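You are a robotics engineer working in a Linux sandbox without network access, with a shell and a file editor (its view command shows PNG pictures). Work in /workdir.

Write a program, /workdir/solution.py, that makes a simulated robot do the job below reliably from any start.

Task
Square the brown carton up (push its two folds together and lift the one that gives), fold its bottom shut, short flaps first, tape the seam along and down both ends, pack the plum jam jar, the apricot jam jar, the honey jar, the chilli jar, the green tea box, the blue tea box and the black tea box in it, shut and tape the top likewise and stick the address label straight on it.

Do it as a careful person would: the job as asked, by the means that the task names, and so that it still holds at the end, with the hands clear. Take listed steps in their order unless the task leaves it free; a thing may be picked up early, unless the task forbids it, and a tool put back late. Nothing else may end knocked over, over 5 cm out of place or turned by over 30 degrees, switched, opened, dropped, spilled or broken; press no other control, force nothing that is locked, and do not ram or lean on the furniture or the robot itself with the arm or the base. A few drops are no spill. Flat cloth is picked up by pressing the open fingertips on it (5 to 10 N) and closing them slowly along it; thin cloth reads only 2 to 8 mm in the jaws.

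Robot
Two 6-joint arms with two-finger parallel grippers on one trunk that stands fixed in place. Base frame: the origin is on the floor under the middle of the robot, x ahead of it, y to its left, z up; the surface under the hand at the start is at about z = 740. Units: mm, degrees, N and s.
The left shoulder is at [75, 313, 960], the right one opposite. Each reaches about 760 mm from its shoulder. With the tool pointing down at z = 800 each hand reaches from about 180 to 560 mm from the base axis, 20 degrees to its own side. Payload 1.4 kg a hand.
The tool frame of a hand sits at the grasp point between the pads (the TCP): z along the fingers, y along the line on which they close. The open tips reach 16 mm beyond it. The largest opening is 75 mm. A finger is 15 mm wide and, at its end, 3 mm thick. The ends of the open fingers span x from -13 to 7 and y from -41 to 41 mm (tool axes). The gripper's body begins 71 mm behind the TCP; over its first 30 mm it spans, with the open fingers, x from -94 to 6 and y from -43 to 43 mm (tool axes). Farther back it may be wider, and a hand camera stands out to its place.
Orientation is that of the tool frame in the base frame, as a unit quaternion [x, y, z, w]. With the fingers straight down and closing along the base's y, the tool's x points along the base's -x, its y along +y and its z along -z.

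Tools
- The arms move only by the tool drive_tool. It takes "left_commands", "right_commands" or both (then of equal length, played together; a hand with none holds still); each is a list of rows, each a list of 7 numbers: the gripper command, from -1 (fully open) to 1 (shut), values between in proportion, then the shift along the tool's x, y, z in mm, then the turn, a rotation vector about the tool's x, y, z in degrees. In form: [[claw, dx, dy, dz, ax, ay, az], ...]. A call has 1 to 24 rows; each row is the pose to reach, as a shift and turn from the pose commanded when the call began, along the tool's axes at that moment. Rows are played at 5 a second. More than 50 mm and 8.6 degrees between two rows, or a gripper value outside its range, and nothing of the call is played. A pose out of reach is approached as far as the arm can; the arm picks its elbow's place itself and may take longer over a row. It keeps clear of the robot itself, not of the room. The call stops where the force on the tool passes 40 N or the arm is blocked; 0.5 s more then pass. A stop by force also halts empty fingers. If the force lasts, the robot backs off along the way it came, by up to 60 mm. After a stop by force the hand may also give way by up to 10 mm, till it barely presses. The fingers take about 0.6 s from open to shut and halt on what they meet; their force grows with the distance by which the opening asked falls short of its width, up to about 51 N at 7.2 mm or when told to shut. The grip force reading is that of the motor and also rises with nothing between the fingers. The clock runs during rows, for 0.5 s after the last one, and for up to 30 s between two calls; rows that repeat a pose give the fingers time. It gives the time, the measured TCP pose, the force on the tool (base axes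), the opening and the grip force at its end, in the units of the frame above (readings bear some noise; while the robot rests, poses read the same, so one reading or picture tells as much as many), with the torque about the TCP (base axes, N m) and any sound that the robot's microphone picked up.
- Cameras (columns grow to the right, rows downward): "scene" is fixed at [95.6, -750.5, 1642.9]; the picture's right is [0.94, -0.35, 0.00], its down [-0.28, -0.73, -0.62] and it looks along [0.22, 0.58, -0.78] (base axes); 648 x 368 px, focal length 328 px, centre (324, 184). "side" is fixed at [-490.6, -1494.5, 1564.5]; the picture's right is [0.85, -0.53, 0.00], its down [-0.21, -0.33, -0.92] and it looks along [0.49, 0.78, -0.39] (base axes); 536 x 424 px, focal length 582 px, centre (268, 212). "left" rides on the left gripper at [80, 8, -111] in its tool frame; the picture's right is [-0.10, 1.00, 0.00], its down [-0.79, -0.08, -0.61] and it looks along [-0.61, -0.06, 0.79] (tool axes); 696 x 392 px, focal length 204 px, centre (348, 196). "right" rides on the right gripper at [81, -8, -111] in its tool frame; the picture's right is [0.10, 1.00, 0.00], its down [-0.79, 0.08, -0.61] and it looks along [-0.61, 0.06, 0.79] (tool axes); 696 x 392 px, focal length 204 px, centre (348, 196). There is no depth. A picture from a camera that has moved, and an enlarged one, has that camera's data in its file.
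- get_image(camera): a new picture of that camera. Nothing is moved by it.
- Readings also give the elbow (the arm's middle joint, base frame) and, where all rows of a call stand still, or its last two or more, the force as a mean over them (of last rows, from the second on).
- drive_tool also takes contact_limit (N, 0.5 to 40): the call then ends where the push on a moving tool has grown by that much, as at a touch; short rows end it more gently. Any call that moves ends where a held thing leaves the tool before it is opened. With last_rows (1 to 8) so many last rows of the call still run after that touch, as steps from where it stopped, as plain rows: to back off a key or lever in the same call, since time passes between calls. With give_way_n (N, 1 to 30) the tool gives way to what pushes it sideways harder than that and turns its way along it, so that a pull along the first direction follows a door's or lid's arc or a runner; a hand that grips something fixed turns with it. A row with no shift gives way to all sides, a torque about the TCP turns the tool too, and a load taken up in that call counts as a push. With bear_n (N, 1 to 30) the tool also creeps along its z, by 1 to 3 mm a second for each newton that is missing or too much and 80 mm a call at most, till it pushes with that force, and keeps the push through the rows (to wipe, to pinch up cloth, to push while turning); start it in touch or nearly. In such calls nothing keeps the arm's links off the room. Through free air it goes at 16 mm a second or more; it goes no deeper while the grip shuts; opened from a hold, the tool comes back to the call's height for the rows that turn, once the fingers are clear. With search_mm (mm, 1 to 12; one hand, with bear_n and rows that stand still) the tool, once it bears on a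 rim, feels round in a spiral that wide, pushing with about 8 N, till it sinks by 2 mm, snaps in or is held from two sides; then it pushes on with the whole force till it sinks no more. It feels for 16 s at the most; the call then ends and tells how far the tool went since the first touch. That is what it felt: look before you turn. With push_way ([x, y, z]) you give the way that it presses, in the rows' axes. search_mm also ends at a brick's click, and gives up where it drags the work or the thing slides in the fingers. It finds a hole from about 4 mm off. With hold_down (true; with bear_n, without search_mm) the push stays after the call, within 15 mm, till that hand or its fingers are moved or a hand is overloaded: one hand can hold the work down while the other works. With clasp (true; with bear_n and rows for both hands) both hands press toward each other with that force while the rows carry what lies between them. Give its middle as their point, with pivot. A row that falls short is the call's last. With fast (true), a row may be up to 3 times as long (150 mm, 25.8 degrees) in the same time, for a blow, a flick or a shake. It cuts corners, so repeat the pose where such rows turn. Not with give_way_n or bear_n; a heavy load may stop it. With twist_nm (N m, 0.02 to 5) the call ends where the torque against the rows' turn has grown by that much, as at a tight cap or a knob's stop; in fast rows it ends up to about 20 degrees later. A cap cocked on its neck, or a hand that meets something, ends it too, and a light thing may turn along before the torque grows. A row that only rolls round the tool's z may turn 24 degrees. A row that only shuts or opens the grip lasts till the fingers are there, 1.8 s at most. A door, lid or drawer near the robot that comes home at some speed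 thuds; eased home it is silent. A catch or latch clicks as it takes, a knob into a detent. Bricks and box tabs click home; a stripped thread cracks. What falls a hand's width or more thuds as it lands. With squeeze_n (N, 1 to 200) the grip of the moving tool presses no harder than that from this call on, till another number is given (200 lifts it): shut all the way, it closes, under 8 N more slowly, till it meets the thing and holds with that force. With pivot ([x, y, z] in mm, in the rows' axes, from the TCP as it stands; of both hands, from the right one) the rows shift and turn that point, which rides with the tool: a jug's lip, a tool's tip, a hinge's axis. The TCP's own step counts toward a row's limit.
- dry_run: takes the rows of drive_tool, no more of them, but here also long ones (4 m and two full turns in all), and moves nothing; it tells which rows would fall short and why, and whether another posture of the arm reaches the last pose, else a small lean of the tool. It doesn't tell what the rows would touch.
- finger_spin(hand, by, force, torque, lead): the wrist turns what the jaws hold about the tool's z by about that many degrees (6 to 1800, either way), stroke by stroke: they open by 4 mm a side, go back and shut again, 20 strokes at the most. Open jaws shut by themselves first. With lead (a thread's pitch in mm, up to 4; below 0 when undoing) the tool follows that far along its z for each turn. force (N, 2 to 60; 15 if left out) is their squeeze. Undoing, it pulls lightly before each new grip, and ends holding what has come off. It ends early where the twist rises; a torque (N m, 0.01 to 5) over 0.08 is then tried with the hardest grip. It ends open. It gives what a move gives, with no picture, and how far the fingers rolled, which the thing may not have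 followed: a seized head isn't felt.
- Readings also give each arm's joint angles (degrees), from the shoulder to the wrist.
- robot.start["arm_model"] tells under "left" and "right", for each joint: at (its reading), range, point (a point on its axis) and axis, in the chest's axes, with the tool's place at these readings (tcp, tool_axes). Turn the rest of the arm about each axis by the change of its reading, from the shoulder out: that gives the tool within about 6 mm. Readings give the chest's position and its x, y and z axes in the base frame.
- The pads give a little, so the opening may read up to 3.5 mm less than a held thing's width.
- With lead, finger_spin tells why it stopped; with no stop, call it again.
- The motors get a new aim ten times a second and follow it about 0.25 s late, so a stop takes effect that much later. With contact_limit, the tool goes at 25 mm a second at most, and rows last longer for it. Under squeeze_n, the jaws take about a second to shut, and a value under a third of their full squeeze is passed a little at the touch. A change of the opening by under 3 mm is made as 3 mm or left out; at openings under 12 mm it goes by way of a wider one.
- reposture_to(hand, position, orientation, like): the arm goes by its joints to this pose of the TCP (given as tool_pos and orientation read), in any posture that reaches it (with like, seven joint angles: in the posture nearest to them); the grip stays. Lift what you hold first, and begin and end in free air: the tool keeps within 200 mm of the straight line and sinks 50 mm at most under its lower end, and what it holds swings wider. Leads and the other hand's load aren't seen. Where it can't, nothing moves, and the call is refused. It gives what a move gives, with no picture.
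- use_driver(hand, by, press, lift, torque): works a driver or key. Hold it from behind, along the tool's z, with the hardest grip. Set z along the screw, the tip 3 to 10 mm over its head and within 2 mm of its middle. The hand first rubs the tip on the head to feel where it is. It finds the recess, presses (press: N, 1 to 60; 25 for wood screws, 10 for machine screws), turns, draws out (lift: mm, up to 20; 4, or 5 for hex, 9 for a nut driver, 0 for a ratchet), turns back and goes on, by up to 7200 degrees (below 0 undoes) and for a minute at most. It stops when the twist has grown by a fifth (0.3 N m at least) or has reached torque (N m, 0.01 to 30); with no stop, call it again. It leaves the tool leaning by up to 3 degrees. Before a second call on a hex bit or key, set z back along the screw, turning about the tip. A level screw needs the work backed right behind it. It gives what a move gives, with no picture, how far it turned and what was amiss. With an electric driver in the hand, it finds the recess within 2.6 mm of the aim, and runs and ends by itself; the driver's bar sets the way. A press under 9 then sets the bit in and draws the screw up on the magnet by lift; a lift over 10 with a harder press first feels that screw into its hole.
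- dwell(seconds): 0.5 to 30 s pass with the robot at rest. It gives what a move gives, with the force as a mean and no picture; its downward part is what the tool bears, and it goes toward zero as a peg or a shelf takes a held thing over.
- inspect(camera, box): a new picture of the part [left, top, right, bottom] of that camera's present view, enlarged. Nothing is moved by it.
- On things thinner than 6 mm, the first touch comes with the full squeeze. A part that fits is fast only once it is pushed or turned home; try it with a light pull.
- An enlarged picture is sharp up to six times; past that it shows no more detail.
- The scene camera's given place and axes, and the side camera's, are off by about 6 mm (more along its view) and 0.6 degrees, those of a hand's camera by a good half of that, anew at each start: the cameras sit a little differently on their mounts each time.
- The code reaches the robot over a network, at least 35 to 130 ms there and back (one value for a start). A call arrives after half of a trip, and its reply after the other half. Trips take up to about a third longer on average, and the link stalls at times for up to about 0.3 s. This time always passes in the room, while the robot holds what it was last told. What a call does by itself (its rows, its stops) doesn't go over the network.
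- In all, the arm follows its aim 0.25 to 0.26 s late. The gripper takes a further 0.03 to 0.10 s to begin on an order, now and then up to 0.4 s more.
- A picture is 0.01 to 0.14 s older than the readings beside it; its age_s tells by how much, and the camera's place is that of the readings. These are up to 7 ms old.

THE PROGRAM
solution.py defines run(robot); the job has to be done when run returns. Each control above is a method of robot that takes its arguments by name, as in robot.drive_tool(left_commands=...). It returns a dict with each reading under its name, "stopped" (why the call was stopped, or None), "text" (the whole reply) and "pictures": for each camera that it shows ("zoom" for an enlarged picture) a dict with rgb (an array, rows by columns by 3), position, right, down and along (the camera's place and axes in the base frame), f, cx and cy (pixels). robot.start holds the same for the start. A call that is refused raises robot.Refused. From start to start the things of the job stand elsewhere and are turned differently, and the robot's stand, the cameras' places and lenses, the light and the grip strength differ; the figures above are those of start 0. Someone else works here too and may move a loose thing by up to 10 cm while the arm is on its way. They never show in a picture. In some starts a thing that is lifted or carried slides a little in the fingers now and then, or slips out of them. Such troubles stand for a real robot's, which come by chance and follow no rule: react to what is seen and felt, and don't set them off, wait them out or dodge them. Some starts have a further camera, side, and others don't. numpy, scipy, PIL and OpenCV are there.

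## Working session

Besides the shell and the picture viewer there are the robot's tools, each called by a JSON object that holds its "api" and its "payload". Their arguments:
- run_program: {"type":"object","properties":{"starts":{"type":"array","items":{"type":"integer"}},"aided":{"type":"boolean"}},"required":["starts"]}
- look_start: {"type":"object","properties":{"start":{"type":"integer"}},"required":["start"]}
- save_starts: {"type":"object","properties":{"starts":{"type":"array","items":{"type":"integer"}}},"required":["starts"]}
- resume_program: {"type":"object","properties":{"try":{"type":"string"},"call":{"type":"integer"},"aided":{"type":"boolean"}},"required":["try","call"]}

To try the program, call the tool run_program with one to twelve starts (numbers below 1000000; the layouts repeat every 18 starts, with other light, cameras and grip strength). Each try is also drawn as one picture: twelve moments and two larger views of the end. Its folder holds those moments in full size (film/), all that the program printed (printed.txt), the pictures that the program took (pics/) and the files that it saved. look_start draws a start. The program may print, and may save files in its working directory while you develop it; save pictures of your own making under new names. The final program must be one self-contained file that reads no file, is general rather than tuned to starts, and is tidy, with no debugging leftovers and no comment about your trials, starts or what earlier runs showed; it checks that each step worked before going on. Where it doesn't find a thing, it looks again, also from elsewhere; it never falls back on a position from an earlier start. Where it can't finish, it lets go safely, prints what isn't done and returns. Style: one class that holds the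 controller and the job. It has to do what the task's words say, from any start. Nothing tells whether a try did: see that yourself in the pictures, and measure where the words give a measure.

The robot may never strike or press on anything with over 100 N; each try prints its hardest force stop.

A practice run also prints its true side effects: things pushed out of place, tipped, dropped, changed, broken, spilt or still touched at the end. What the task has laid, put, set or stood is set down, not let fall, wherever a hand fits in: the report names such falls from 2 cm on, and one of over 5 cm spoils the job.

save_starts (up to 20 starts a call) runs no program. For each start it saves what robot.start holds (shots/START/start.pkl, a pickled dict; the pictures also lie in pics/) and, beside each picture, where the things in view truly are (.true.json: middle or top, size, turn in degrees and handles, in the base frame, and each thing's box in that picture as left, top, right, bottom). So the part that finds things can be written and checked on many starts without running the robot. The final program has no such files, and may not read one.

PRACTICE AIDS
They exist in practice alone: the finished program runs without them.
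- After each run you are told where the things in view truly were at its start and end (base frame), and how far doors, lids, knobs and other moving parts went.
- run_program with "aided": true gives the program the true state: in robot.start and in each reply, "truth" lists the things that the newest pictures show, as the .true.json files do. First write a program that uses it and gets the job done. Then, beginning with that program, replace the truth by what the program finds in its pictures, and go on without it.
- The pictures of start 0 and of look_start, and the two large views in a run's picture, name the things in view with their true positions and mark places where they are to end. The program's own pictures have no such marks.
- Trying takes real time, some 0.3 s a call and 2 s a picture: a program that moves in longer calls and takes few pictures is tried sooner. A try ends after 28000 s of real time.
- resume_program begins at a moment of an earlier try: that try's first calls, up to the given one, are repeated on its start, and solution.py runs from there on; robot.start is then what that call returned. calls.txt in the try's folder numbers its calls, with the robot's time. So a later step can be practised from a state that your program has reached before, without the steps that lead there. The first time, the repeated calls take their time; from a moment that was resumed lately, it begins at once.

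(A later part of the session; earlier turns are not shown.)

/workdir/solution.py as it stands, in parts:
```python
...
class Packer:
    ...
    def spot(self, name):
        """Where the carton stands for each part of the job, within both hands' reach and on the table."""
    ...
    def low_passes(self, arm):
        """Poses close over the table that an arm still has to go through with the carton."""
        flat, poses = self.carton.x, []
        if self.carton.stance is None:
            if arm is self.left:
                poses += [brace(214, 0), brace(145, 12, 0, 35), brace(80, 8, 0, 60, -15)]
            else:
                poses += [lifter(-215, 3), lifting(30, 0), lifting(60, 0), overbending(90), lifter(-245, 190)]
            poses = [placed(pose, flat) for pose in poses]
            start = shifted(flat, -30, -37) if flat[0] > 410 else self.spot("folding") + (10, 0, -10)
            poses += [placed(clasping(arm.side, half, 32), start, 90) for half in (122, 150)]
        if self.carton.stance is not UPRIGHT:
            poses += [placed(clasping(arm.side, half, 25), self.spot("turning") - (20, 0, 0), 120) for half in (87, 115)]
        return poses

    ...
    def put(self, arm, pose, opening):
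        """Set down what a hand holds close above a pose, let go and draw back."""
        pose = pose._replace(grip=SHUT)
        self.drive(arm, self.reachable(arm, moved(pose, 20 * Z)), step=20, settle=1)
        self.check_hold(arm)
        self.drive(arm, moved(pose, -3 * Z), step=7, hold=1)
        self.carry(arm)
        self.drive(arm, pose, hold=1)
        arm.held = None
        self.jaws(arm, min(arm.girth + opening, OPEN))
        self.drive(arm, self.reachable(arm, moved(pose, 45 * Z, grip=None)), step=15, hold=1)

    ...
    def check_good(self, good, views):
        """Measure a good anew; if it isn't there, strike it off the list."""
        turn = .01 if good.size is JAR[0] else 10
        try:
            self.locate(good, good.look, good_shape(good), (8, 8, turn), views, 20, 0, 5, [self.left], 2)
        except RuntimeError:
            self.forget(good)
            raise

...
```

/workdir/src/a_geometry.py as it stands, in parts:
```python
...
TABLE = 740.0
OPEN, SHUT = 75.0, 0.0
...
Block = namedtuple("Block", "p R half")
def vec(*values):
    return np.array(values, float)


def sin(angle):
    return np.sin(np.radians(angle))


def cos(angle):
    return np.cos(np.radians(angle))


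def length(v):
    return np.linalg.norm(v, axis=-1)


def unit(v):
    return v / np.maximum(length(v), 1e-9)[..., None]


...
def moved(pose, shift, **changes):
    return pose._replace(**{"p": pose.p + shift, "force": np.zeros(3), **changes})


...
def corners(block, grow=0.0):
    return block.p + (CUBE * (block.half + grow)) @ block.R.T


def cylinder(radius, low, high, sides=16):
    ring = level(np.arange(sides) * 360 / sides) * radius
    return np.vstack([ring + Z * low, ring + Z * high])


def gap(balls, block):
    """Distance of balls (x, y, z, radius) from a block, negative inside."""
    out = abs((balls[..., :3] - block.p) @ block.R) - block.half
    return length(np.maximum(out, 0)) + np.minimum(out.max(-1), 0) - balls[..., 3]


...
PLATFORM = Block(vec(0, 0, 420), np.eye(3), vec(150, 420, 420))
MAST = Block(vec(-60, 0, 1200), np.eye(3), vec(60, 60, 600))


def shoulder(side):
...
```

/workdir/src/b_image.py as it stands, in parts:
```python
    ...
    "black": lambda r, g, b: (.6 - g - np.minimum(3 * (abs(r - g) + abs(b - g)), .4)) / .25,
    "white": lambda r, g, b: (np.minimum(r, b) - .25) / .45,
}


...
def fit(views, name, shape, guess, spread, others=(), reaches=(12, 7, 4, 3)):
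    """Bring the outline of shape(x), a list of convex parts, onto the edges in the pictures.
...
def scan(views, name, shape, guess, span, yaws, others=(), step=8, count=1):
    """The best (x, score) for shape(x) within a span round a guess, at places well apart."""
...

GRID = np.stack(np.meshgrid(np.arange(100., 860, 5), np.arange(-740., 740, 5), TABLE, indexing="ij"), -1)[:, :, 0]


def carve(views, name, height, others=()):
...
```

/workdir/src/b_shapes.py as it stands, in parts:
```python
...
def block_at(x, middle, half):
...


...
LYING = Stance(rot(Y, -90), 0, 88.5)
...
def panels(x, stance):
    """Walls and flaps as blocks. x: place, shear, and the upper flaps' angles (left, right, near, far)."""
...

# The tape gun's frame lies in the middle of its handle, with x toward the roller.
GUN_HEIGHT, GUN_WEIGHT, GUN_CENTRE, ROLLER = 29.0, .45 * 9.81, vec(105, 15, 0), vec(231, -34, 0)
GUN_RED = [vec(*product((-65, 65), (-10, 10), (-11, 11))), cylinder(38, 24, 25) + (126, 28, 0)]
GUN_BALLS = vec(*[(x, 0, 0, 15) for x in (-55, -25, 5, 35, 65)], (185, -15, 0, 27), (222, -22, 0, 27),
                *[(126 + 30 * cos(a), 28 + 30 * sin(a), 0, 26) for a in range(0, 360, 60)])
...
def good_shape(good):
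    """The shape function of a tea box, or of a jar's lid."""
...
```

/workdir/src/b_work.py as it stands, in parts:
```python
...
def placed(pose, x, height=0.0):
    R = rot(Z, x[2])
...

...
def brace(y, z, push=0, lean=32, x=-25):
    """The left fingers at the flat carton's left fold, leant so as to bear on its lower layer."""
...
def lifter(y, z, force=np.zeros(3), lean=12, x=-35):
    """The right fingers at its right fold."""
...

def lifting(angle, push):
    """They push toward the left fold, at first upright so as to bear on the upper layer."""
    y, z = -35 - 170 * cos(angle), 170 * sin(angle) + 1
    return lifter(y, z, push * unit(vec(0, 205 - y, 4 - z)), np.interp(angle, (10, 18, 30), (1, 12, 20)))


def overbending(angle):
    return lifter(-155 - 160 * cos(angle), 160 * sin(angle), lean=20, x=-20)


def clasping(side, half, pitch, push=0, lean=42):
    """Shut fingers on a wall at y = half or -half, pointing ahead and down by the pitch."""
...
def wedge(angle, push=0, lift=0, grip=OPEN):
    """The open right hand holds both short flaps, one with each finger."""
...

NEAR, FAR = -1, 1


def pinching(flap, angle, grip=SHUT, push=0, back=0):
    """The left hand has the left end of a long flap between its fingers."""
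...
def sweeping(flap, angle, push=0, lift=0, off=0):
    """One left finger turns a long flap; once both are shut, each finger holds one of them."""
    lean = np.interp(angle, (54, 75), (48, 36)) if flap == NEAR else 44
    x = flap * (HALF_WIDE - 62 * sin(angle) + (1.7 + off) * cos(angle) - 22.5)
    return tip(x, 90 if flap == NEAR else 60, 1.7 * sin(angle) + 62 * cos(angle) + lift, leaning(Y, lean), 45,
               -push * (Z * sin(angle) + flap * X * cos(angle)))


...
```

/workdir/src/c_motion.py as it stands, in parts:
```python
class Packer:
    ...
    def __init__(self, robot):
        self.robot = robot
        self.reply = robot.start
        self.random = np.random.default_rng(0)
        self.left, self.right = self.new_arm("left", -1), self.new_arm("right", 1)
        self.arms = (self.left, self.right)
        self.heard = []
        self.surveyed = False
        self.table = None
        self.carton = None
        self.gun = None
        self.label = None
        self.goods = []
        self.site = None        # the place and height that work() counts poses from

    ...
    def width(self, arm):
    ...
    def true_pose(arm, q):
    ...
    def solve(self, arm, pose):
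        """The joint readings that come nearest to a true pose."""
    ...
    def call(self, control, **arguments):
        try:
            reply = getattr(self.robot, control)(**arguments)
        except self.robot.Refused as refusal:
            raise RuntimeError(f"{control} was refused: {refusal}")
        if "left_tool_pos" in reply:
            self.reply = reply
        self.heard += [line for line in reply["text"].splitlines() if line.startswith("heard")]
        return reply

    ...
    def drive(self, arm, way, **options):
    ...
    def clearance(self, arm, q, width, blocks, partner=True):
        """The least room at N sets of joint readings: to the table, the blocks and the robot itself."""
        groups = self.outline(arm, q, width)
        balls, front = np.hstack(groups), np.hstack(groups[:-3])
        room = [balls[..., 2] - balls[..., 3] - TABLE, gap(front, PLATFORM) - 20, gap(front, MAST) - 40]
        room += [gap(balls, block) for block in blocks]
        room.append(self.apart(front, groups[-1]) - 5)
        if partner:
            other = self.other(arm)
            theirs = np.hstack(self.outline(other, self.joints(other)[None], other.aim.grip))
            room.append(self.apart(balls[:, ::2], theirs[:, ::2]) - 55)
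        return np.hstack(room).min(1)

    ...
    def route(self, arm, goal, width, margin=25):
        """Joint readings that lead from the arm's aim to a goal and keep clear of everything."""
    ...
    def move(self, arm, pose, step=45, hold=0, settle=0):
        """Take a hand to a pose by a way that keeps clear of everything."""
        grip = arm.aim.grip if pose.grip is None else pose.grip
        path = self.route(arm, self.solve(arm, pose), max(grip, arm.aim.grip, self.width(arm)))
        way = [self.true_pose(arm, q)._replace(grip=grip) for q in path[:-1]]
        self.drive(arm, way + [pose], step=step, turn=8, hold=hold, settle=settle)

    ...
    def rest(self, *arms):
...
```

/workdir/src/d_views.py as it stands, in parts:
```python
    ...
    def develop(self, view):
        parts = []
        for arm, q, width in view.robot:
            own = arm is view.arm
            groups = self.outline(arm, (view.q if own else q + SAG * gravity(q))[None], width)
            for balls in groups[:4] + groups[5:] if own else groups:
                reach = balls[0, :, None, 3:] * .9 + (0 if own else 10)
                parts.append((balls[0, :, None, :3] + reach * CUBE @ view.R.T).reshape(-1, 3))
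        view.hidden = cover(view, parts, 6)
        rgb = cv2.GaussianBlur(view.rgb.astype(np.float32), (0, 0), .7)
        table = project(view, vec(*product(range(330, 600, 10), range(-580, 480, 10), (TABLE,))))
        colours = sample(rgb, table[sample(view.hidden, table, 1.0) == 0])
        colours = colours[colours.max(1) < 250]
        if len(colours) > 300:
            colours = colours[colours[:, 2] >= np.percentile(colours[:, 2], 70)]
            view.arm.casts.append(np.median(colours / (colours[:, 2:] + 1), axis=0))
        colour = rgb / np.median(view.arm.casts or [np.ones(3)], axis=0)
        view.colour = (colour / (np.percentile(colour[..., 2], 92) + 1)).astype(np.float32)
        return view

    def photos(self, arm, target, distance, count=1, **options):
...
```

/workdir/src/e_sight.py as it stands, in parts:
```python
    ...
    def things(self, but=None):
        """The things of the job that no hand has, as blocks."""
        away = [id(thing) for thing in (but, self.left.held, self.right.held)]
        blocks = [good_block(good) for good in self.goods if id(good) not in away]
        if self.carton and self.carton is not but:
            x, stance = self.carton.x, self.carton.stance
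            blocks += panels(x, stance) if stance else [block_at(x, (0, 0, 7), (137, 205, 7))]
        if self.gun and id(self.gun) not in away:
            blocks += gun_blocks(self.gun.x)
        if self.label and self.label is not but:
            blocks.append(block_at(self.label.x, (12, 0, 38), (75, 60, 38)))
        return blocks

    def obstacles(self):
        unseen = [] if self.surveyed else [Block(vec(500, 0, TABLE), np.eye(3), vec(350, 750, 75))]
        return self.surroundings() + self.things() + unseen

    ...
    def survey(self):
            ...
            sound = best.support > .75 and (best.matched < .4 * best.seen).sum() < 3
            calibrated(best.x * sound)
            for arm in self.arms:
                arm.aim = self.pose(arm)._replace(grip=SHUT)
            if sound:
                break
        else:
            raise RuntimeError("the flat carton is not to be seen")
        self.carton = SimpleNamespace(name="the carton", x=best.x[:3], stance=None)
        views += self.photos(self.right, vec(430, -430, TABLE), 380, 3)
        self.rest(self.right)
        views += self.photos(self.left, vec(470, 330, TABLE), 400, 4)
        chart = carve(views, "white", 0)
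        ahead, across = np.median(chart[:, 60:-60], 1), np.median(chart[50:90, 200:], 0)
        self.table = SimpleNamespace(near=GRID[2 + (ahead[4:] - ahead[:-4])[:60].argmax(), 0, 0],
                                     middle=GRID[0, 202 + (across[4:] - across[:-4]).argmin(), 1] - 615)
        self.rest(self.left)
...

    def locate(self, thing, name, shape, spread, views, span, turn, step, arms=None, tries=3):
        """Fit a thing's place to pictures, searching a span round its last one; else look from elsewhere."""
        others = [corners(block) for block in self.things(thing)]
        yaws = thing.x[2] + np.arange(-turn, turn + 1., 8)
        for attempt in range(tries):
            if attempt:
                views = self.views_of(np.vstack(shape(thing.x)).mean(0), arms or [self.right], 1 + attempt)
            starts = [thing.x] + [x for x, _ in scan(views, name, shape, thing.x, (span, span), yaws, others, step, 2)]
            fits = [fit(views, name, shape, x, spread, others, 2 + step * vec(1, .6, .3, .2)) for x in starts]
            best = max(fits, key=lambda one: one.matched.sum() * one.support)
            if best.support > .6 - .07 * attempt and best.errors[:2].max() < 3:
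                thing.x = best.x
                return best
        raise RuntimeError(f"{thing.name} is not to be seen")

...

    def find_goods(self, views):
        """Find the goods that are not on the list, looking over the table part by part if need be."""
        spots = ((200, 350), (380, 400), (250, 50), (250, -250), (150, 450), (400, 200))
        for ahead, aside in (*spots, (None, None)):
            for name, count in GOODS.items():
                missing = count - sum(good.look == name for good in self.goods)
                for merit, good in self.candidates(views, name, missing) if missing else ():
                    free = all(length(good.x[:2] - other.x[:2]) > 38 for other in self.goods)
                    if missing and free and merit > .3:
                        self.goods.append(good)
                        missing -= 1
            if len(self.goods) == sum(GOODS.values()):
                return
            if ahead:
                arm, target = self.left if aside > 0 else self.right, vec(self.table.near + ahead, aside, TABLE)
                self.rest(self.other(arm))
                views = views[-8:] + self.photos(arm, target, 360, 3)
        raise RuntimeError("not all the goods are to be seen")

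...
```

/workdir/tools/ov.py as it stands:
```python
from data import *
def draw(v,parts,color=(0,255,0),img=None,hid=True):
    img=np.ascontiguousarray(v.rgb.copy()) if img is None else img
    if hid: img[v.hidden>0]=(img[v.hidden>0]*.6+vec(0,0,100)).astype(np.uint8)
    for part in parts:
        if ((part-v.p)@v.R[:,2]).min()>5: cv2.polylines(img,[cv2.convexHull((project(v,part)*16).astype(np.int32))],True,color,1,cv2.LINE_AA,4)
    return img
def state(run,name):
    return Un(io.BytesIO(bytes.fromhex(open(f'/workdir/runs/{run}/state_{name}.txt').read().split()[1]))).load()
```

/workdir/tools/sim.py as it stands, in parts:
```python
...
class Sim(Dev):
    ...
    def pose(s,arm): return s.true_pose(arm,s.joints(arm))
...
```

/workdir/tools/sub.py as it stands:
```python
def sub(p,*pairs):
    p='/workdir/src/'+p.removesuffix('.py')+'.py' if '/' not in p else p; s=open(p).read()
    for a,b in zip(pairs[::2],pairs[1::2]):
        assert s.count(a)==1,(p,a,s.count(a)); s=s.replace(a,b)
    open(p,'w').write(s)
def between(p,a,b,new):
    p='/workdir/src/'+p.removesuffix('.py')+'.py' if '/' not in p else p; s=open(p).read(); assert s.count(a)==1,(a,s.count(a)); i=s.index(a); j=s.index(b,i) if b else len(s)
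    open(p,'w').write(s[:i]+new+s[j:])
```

```bash
cd /workdir; cat tools/data.py; echo ------; cat /tmp/b.py; echo ------; cat /tmp/c.py; echo -----; cat /tmp/e.py; echo ----; cat /tmp/g.py; ls -lt /tmp/*.py | head -8; cat runs/071_start49/printed.txt | grep -v '^ *$' | cut -c1-200 | tail -50
```

```text
import sys,pickle,glob,numpy as np; sys.path.insert(0,'/workdir'); sys.path.insert(0,'/workdir/tools')
from fake import *
from PIL import Image
def load(run,calibrated=False):
    D=pickle.load(open(f'/workdir/runs/{run}/shots.pkl','rb')); files=[f for f in sorted(glob.glob(f'/workdir/runs/{run}/pics/*.png')) if '/000_' not in f]
    files=files[-len(D['shots']):]
    d=Dev(Fake(int(run.split('start')[1])%18)); d.truth=D['truth']
    for a,c in zip(d.arms,D['camera']): a.camera=Pose(*c)
    V=[]
    for s,f in zip(D['shots'],files):
        if calibrated:
            for a,e in zip(d.arms,s['errors']): a.errors=e
        v=SimpleNamespace(arm=getattr(d,s['hand']),q=s['q'],f=s['f'],middle=s['middle'],rgb=np.asarray(Image.open(f).convert('RGB')),robot=[(getattr(d,n),q,w) for n,q,w in s['robot']],tag=s['tag'],s=s,file=f)
        V.append(d.develop(d.aim_camera(v)))
    return d,V
def mont(ims,cols,scale,out='/workdir/view/a.png'):
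    ims=[Image.fromarray(i if i.dtype==np.uint8 else (np.clip(i,0,1)*255).astype('uint8')).convert('RGB') for i in ims]; w,h=int(ims[0].width*scale),int(ims[0].height*scale)
    M=Image.new('RGB',(w*cols,h*-(-len(ims)//cols)))
    for k,i in enumerate(ims): M.paste(i.resize((w,h),Image.LANCZOS),(k%cols*w,k//cols*h))
    M.save(out)
------
import sys; sys.path.insert(0,'/workdir/tools')
from sim import *
d=Sim(2); d.survey(); d.goods=[]
L,R=d.arms
print('clasp rooms')
for near in (165,265,315):
    d.table.near=near; s=d.spot('closing')
    for name,x0,goal,half,lean,h in (('A',s,vec(max(420,near+115),-30,8),124,30,60),('A',s,vec(max(420,near+115),-30,8),124,18,82),('B',s-(0,0,90),vec(max(420,near+135),-30,10),89,30,60),('B',s-(0,0,90),vec(max(420,near+135),-30,10),89,42,60)):
        print(near,name,lean,[[int(d.room(a,[placed(clasping(a.side,half+o,p,0,lean),x,h) for x in(x0,goal) for o in(0,25)],[]).min()) for p in range(45,91,10)] for a in d.arms])
print('label')
for cx in (420,450):
  for hd in (-36,-15,0,15,30,60,98,120,144):
    out=[]
    for side in(-42,42):
        x=shifted(vec(cx,-30,hd),0,side)
        P=[placed(on_label(a,z,35),x,102.5) for a,z in((-12,100),(-38,4))]+[placed(backed(on_label(-38,4,35),60),x,102.5)]
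        r=d.room(R,P,[]).min(); best=[]
        for th in (0,45,90,135):
            D=[placed(tip(a,0,0,leaning(level(th+0.),30,X),44),x,102.5) for a in(45,-48)]
            l=d.room(L,D,[]).min()
            ap=d.apart(np.hstack(d.outline(L,d.solve(L,D[0])[None],44)),np.hstack(d.outline(R,d.solve(R,P[1])[None],0))).min()
            best.append((int(l),int(ap)))
        out.append((side,int(r),best))
    print(cx,hd,*out)
------
exec(open('/workdir/tools/off.py').read())
C=A(411,-52,740);u=rot(Z,17)@Y;v=np.cross(u,Z);f=flap_poses(C,u,187);P=f['P']
def chk(tag,L,R,**k):
    b={n:b for n,b in carton_boxes(C+Z*(187-50.5),np.column_stack([u,Z,v]),{a+'+':x for a,x in k.items()}).items() if '-' not in n}
    wl,wr=37.5*(1-L[2]),37.5*(1-R[2])
    print(tag,d.solve('left',*L[:2]).round(),d.solve('right',*R[:2]).round(),apart(d,L,R,wl,wr),'\n    L',clearance(d,'left',L,wl,b,('tip',)),'\n    R',clearance(d,'right',R,wr,b,('tip',)))
chk('pre',f['pinch'](0,-.6,70),f['wedge'](60),left=71,right=71)
chk('p0',f['pinch'](0,-.6),f['wedge'](-12),left=98,right=98)
chk('p45',f['pinch'](45,.9),f['wedge'](-12),left=98,right=98,front=45)
chk('f0',f['pinch'](45,.9),f['far'](0,0,8),left=88,right=88,front=45)
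chk('f45',f['pinch'](40,.9),f['far'](45),left=88,right=88,front=40,back=45)
chk('f90',f['pinch'](40,.9),f['far'](90),left=90,right=90,front=40,back=90)
chk('n15',f['near'](15,0,8),f['far'](90),left=90,right=90,front=22,back=90)
chk('hold',f['hold'](0,57),f['far'](90),left=90,right=90,front=90,back=90)
-----
import sys; sys.path.insert(0,'/workdir/tools')
from sub import *
sub('b_image',"abs(misses(x)) < 2,","abs(misses(x)) < reaches[-1] / 1.5,")
sub('e_sight',"(step + 2, 7, 4, 3))","2 + step * vec(1, .6, .3, .2))")
----
import sys,time; sys.path.insert(0,'/workdir/tools')
from ov import *
def profile(v,x,h):
    R=rot(Z,x[2]); out=[]
    st=[((0,-123.5,-z),-Y) for z in range(75,0,-5)]+[((0,y,2),Z) for y in range(-110,111,20)]+[((0,123.5,-z),Y) for z in range(5,76,5)]
    for k,(p,n) in enumerate(st):
        P=place([vec(*p)+Z*h+np.outer((-45,-9,9,45),X)],x)[0]; px=project(v,P)
        if k in (15,27): out.append('|')
        if unit(v.p-P[0])@(R@n)<.15 or sample(v.hidden,px,1.).any(): out.append('.'); continue
        c=sample(v.colour,px); q=c[:,2]/c[:,0]; out.append(str(min(9,int(10*q[1:3].mean()/q[[0,3]].mean()))))
    return ''.join(out)
for run in sys.argv[1:]:
    d,V=load(run,True)
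    S=state(run,'s5'); x=S['carton'].x
    for v in [v for v in V if v.tag=='taping the bottom'][-2:]: print(run[-2:],v.arm.name[0],profile(v,x,187))
-rw-r--r-- 1 agent agent  922 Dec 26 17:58 /tmp/a.py
-rw-r--r-- 1 agent agent  833 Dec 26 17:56 /tmp/g.py
-rw-r--r-- 1 agent agent  212 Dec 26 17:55 /tmp/e.py
-rw-r--r-- 1 agent agent  305 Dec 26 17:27 /tmp/x.py
-rw-r--r-- 1 agent agent 1147 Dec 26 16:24 /tmp/ob.py
-rw-r--r-- 1 agent agent 1052 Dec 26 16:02 /tmp/blk.py
-rw-r--r-- 1 agent agent 1222 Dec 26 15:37 /tmp/sq.py
-rw-r--r-- 1 agent agent 1334 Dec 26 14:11 /tmp/b.py
  [417|69] gold [696 283   1] d=[4 1 0] s=0.62 honey e=[13. -1.] z=771
  [432|70] gold [540 303 100] d=[0 3 0] s=0.87 honey e=[12.  3.] z=771
  [434|71] gold [540 302 100] d=[ 0 -1  0] s=0.66 honey e=[12.  2.] z=771
  [440|72] carton [398  27  51   0   1   2  -2   3] d=[0 0 0] s=0.88 true [385.  28. 792.] yaw 51 wall 90 bb90 fb90 lb90 rb90 bt0 ft1 lt0 rt1
  [451|73] black [377 422 100] d=[0 1 0] s=0.90 black e=[10. -1.] z=774 yaw e=-0
  [459|74] carton [397  28  51   0   2   2  -2   3] d=[-1  0  0] s=0.85 true [385.  28. 792.] yaw 51 wall 90 bb90 fb90 lb90 rb90 bt0 ft1 lt0 rt1
  [470|75] green [369 525 289] d=[-2  0  0] s=0.88 green e=[10. -1.] z=774 yaw e=-0
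  [477|76] carton [398  27  51   0   2   2  -2   3] d=[0 0 0] s=0.89 true [385.  28. 792.] yaw 51 wall 90 bb90 fb90 lb90 rb90 bt0 ft1 lt0 rt1
  [489|77] blue [639 389   4] d=[1 2 2] s=0.76 blue e=[14.  2.] z=774 yaw e=1
  [503|78] blue [522 382  98] d=[ 2  2 -2] s=0.62 blue e=[10. -0.] z=774 yaw e=-1
  [505|79] blue [523 383  98] d=[2 1 1] s=0.83 blue e=[11.  1.] z=774 yaw e=-1
  [512|80] carton [398  27  51   0   1   2  -3   3] d=[0 0 0] s=0.89 true [385.  28. 792.] yaw 51 wall 90 bb90 fb90 lb90 rb90 bt0 ft1 lt0 rt1
== packing: n=524 t=1035 shots=80
  [540|82] carton [429 -53  56   0   0   1   0   5] d=[1 7 2] s=0.64 true [416. -54. 792.] yaw 68 wall 90 bb90 fb90 lb90 rb90 bt1 ft1 lt0 rt1
== sliding it back: n=540 t=1058 shots=82
  [572|84] carton [429 -50  53   0  91  86  87  90] d=[-1  3 -2] s=0.90 true [418. -50. 792.] yaw 54 wall 90 bb90 fb90 lb90 rb90 bt90 ft90 lt90 rt90
== folding the top: n=572 t=1148 shots=84
  [575|85] tape gun [ 370 -338 -100] d=[ -7 -12   1] s=0.93 true [365.0, -333.0, 769.0] -100.0
  ## 620 stopped in row 4 (right hand): the held thing left the tool; the commanded pose is now the measured one
); d.report(name)
                ~~~~^^
  File "solution.py", line 1804, in <lambda>
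    yield "taping the top", lambda: self.tape(102.5)
                                    ~~~~~~~~~^^^^^^^
  File "solution.py", line 1693, in tape
    self.find_carton(*self.arms)
    ~~~~~~~~~~~~~~~~^^^^^^^^^^^^
  File "solution.py", line 1116, in find_carton
    views = views or self.views_of(np.vstack(self.carton_shape(carton.x)).mean(0), arms, 3 - len(arms))
                     ~~~~~~~~~~~~~^^^^^^^^^^^^^^^^^^^^^^^^^^^^^^^^^^^^^^^^^^^^^^^^^^^^^^^^^^^^^^^^^^^^^
  File "solution.py", line 1098, in views_of
    views += self.photos(arm, target, distance, count, rises=rises)
             ~~~~~~~~~~~^^^^^^^^^^^^^^^^^^^^^^^^^^^^^^^^^^^^^^^^^^^
  File "solution.py", line 995, in photos
    self.move(arm, pose._replace(grip=SHUT), hold=2)
    ~~~~~~~~~^^^^^^^^^^^^^^^^^^^^^^^^^^^^^^^^^^^^^^^
  File "solution.py", line 896, in move
    self.drive(arm, way + [pose], step=step, turn=8, hold=hold, settle=settle)
    ~~~~~~~~~~^^^^^^^^^^^^^^^^^^^^^^^^^^^^^^^^^^^^^^^^^^^^^^^^^^^^^^^^^^^^^^^^
  File "solution.py", line 790, in drive
    self.go(**{arm.name: way}, **options)
    ~~~~~~~^^^^^^^^^^^^^^^^^^^^^^^^^^^^^^
  File "solution.py", line 780, in go
    self.send(orders)
    ~~~~~~~~~^^^^^^^^
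  File "solution.py", line 748, in send
    raise RuntimeError(reply["stopped"] or short[0])
RuntimeError: stopped in row 4 (right hand): the held thing left the tool; the commanded pose is now the measured one
[620] FAIL t=1267 l p=[ 295.   321.2 1020.7] e=[0.  1.2 0.7] r=[ 0.4 -0.   0.1] F=[1.  1.  0.4] w=0.0 q=[ -5  -7 101  79  91  -3]
[620] FAIL t=1267 r p=[ 395.2 -310.9  843.8] e=[0. 0. 0.] r=[0. 0. 0.] F=[-0.3  1.1 -0.6] w=0.0 q=[  8  18 119  40  94 -85]
```

```bash
cd /workdir; cp -r src /tmp/src_before_ctx9; cat > /tmp/e.py <<'EOF'
import sys; sys.path.insert(0,'/workdir/tools')
from sub import *
# ---- motion
sub('a_geometry',"""MAST = Block(vec(-60, 0, 1200), np.eye(3), vec(60, 60, 600))
""","""MAST = Block(vec(-60, 0, 1200), np.eye(3), vec(60, 60, 600))
COLUMNS = [Block(vec(60, y, 900), np.eye(3), vec(50, 50, 70)) for y in (-300, 300)]
""")
sub('c_motion',"""        room = [balls[..., 2] - balls[..., 3] - TABLE, gap(front, PLATFORM) - 20, gap(front, MAST) - 40]
""","""        room = [balls[..., 2] - balls[..., 3] - TABLE, gap(front, MAST) - 40]
        room += [gap(front, block) - 20 for block in (PLATFORM, *COLUMNS)]
""",
'''        grip = arm.aim.grip if pose.grip is None else pose.grip
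        path = self.route(arm, self.solve(arm, pose), max(grip, arm.aim.grip, self.width(arm)))
        way = [self.true_pose(arm, q)._replace(grip=grip) for q in path[:-1]]
''','''        wide = max(arm.aim.grip, pose.grip or SHUT)
        path = self.route(arm, self.solve(arm, pose), max(wide, self.width(arm)))
        way = [self.true_pose(arm, q)._replace(grip=wide if 2 * k > len(path) else None) for k, q in enumerate(path[:-1])]
''',
'''"""Take a hand to a pose by a way that keeps clear of everything."""''','''"""Take a hand to a pose by a way that keeps clear of everything. It opens halfway, or shuts at the end."""''',
"""        self.heard = []
""","",
"""        self.heard += [line for line in reply["text"].splitlines() if line.startswith("heard")]
""","")
sub('d_views',"groups[:4] + groups[5:] if own","groups[:4] + groups[-5:] if own")
# ---- image
sub('b_image','''    "white": lambda r, g, b: (np.minimum(r, b) - .25) / .45,
''','''    "white": lambda r, g, b: (np.minimum(r, b) - .25) / .45,
    "tape": lambda r, g, b: (r - 2.2 * b) / (r + .1) / .45,
''','''

GRID = np.stack(''','''

def search(views, name, shape, guess, spread, others, span, turn, step):
    """The best fit within a span and a turn round a guess."""
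    yaws = guess[2] + np.arange(-turn, turn + 1., 8)
    starts = [guess] + [x for x, _ in scan(views, name, shape, guess, (span, span), yaws, others, step, 2)]
    fits = [fit(views, name, shape, x, spread, others, 2 + step * vec(1, .6, .3, .2)) for x in starts]
    return max(fits, key=lambda one: one.matched.sum() * one.support)


GRID = np.stack(''')
sub('b_shapes','''

# The tape gun's frame''','''

def carton_blocks(x, stance):
    return panels(x, stance) if stance else [block_at(x, (0, 0, 7), (137, 205, 7))]


def carton_shape(stance):
    return (lambda x: [corners(block) for block in panels(x, stance)]) if stance else flat_carton


def carton_at(x, shear=0, flaps=(0, 0, 0, 0)):
    return vec(*x[:3], shear, *flaps)


# How the upper flaps stand at the stages of folding, when no hand holds them.
FLAP_STAGES = (0, 0, 0, 0), (70, 70, 0, 0), (80, 80, 45, 0), (88, 88, 50, 50), (90, 90, 90, 90)

# The tape gun's frame''',
'''GUN_BALLS = vec(''','''GUN_ROLL = cylinder(54, -23, 25, 32) + (126, 28, 0)
GUN_BALLS = vec(''')
# ---- sight
sub('e_sight','''            x, stance = self.carton.x, self.carton.stance
            blocks += panels(x, stance) if stance else [block_at(x, (0, 0, 7), (137, 205, 7))]
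''','''            blocks += [block for way in self.carton_ways() for block in carton_blocks(*way)]
''','''    def obstacles(self):
''','''    def carton_ways(self):
        """How the carton is thought to stand, and how else it may, each as (x, stance)."""
        return [(self.carton.x, self.carton.stance)] + self.carton.maybe

    def obstacles(self):
''','x=best.x[:3], stance=None)','x=best.x[:3], stance=None, maybe=[])')
between('e_sight','    def locate(self','    def find_goods','''    def locate(self, thing, name, guesses, views, extent, arms, tries=3):
        """Fit a thing to pictures, else to new ones from elsewhere. Gives the number of the best guess.

        A guess is (shape, x, spread), the first the likeliest; extent is the span, turn and step of the search.
        """
        others = [corners(block) for block in self.things(thing)]
        for attempt in range(tries):
            if attempt or not views:
                views = self.views_of(np.vstack(guesses[0][0](thing.x)).mean(0), arms, 3 - len(arms) + attempt)
            fits = [search(views, name, *guess, others, *extent) for guess in guesses]
            k = np.argmax([one.support - .001 * length(one.x[:2] - guess[1][:2]) + .04 * (guess is guesses[0])
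                           for one, guess in zip(fits, guesses)])
            if fits[k].support > .6 - .07 * attempt and fits[k].errors[:2].max() < 3:
                thing.x, thing.support = fits[k].x, fits[k].support
                return k
        raise RuntimeError(f"{thing.name} is not to be seen")

    def views_of(self, target, arms, count=1, distance=360, rises=(38, 75)):
        views = []
        for arm in arms:
            views += self.photos(arm, target, distance, count, rises=rises)
            if len(arms) > 1:
                self.rest(arm)
        return views

    def find_gun(self, views=None, span=110):
        extent = span, 176 if span > 150 else 32, 10
        self.locate(self.gun, "red", [(gun_shape, self.gun.x, (15, 15, 10))], views, extent, [self.right])

    def find_label(self, views, span=110):
        extent = span, 64 if span > 150 else 32, 8
        self.locate(self.label, "white", [(label_shape, self.label.x, (15, 15, 10))], views, extent, [self.right])

    def find_carton(self, *arms, views=None, turn=32):
        """Measure the carton's stance, place, shear and upper flaps, by the cameras of the given hands."""
        def spread(stance):
            return (20, 20, 8, .3 if stance.lower else 8, *[3 if stance is LYING else 6] * 4) if stance else (20, 20, 8)

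        ways = self.carton_ways()
        guesses = [(carton_shape(stance), x, spread(stance)) for x, stance in ways]
        best = self.locate(self.carton, "board", guesses, views, (120, turn, 12), arms)
        self.carton.stance, self.carton.maybe = ways[best][1], []

    def expect(self, *ways):
        """Note the ways (x, stance) in which the carton may come to stand, the likeliest first."""
        (self.carton.x, self.carton.stance), *self.carton.maybe = ways

''')
sub('f_goods','self.locate(good, good.look, good_shape(good), (8, 8, turn), views, 20, 0, 5, [self.left], 2)',
 'self.locate(good, good.look, [(good_shape(good), good.x, (8, 8, turn))], views, (20, 0, 5), [self.left], 2)',
'''        self.drive(arm, moved(pose, -3 * Z), step=7, hold=1)
''','''        self.drive(arm, moved(pose, -3 * Z), step=7, hold=1)
        if self.pose(arm).p[2] > pose.p[2] + 22:
            raise RuntimeError(f"{arm.held.name} doesn't go down into its place")
''',
'''                poses += [brace(214, 0), brace(145, 12, 0, 35), brace(80, 8, 0, 60, -15)]
''','''                poses += [brace(214, 0), brace(145, 12, 0, 35), brace(80, 8, 0, 60, -15)]
''',
"overbending(90), lifter(-245, 190)]","lifter(-155, 160), lifter(-245, 190)]",
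'''placed(clasping(arm.side, half, 25), self.spot("turning") - (20, 0, 0), 120)''','''placed(clasping(arm.side, half, 45), self.spot("turning") - (20, 0, 0), 100)''')
# ---- poses
sub('b_work','''def lifting(angle, push):
    """They push toward the left fold, at first upright so as to bear on the upper layer."""
    y, z = -35 - 170 * cos(angle), 170 * sin(angle) + 1
    return lifter(y, z, push * unit(vec(0, 205 - y, 4 - z)), np.interp(angle, (10, 18, 30), (1, 12, 20)))


def overbending(angle):
    return lifter(-155 - 160 * cos(angle), 160 * sin(angle), lean=20, x=-20)
''','''def lifting(angle, push, lean=1, off=0):
    """They push toward the left fold, at first upright so as to bear on the upper layer."""
    y, z = -35 - 170 * cos(angle), 170 * sin(angle) + 1
    return lifter(y - off, z, push * unit(vec(0, 205 - y, 4 - z)), np.interp(angle, (10, 18, 30), (lean, 12, 20)))


def overbending(angle, off=0):
    return lifter(-35 - 160 * cos(angle) - off, 160 * sin(angle), lean=20, x=-20)
''','''

NEAR, FAR = -1, 1
''','''

HOVERING = moved(wedge(93, 0, 75, SHUT), -45 * Y)
NEAR, FAR = -1, 1
''','lean = np.interp(angle, (54, 75), (48, 36)) if','lean = np.interp(angle, (20, 54, 75), (55, 48, 36)) if','90 if flap == NEAR else 60','94 if flap == NEAR else 60')
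EOF
python3 /tmp/e.py; sed -n 1,5p src/g_carton.py
```

```text
    # ------------------------------------------------------------ opening and turning the carton

    def square_up(self):
        """Push the folds together, lift the right one, and bend the tube past square so that it stays."""
        carton, was = self.carton, self.carton.x
```

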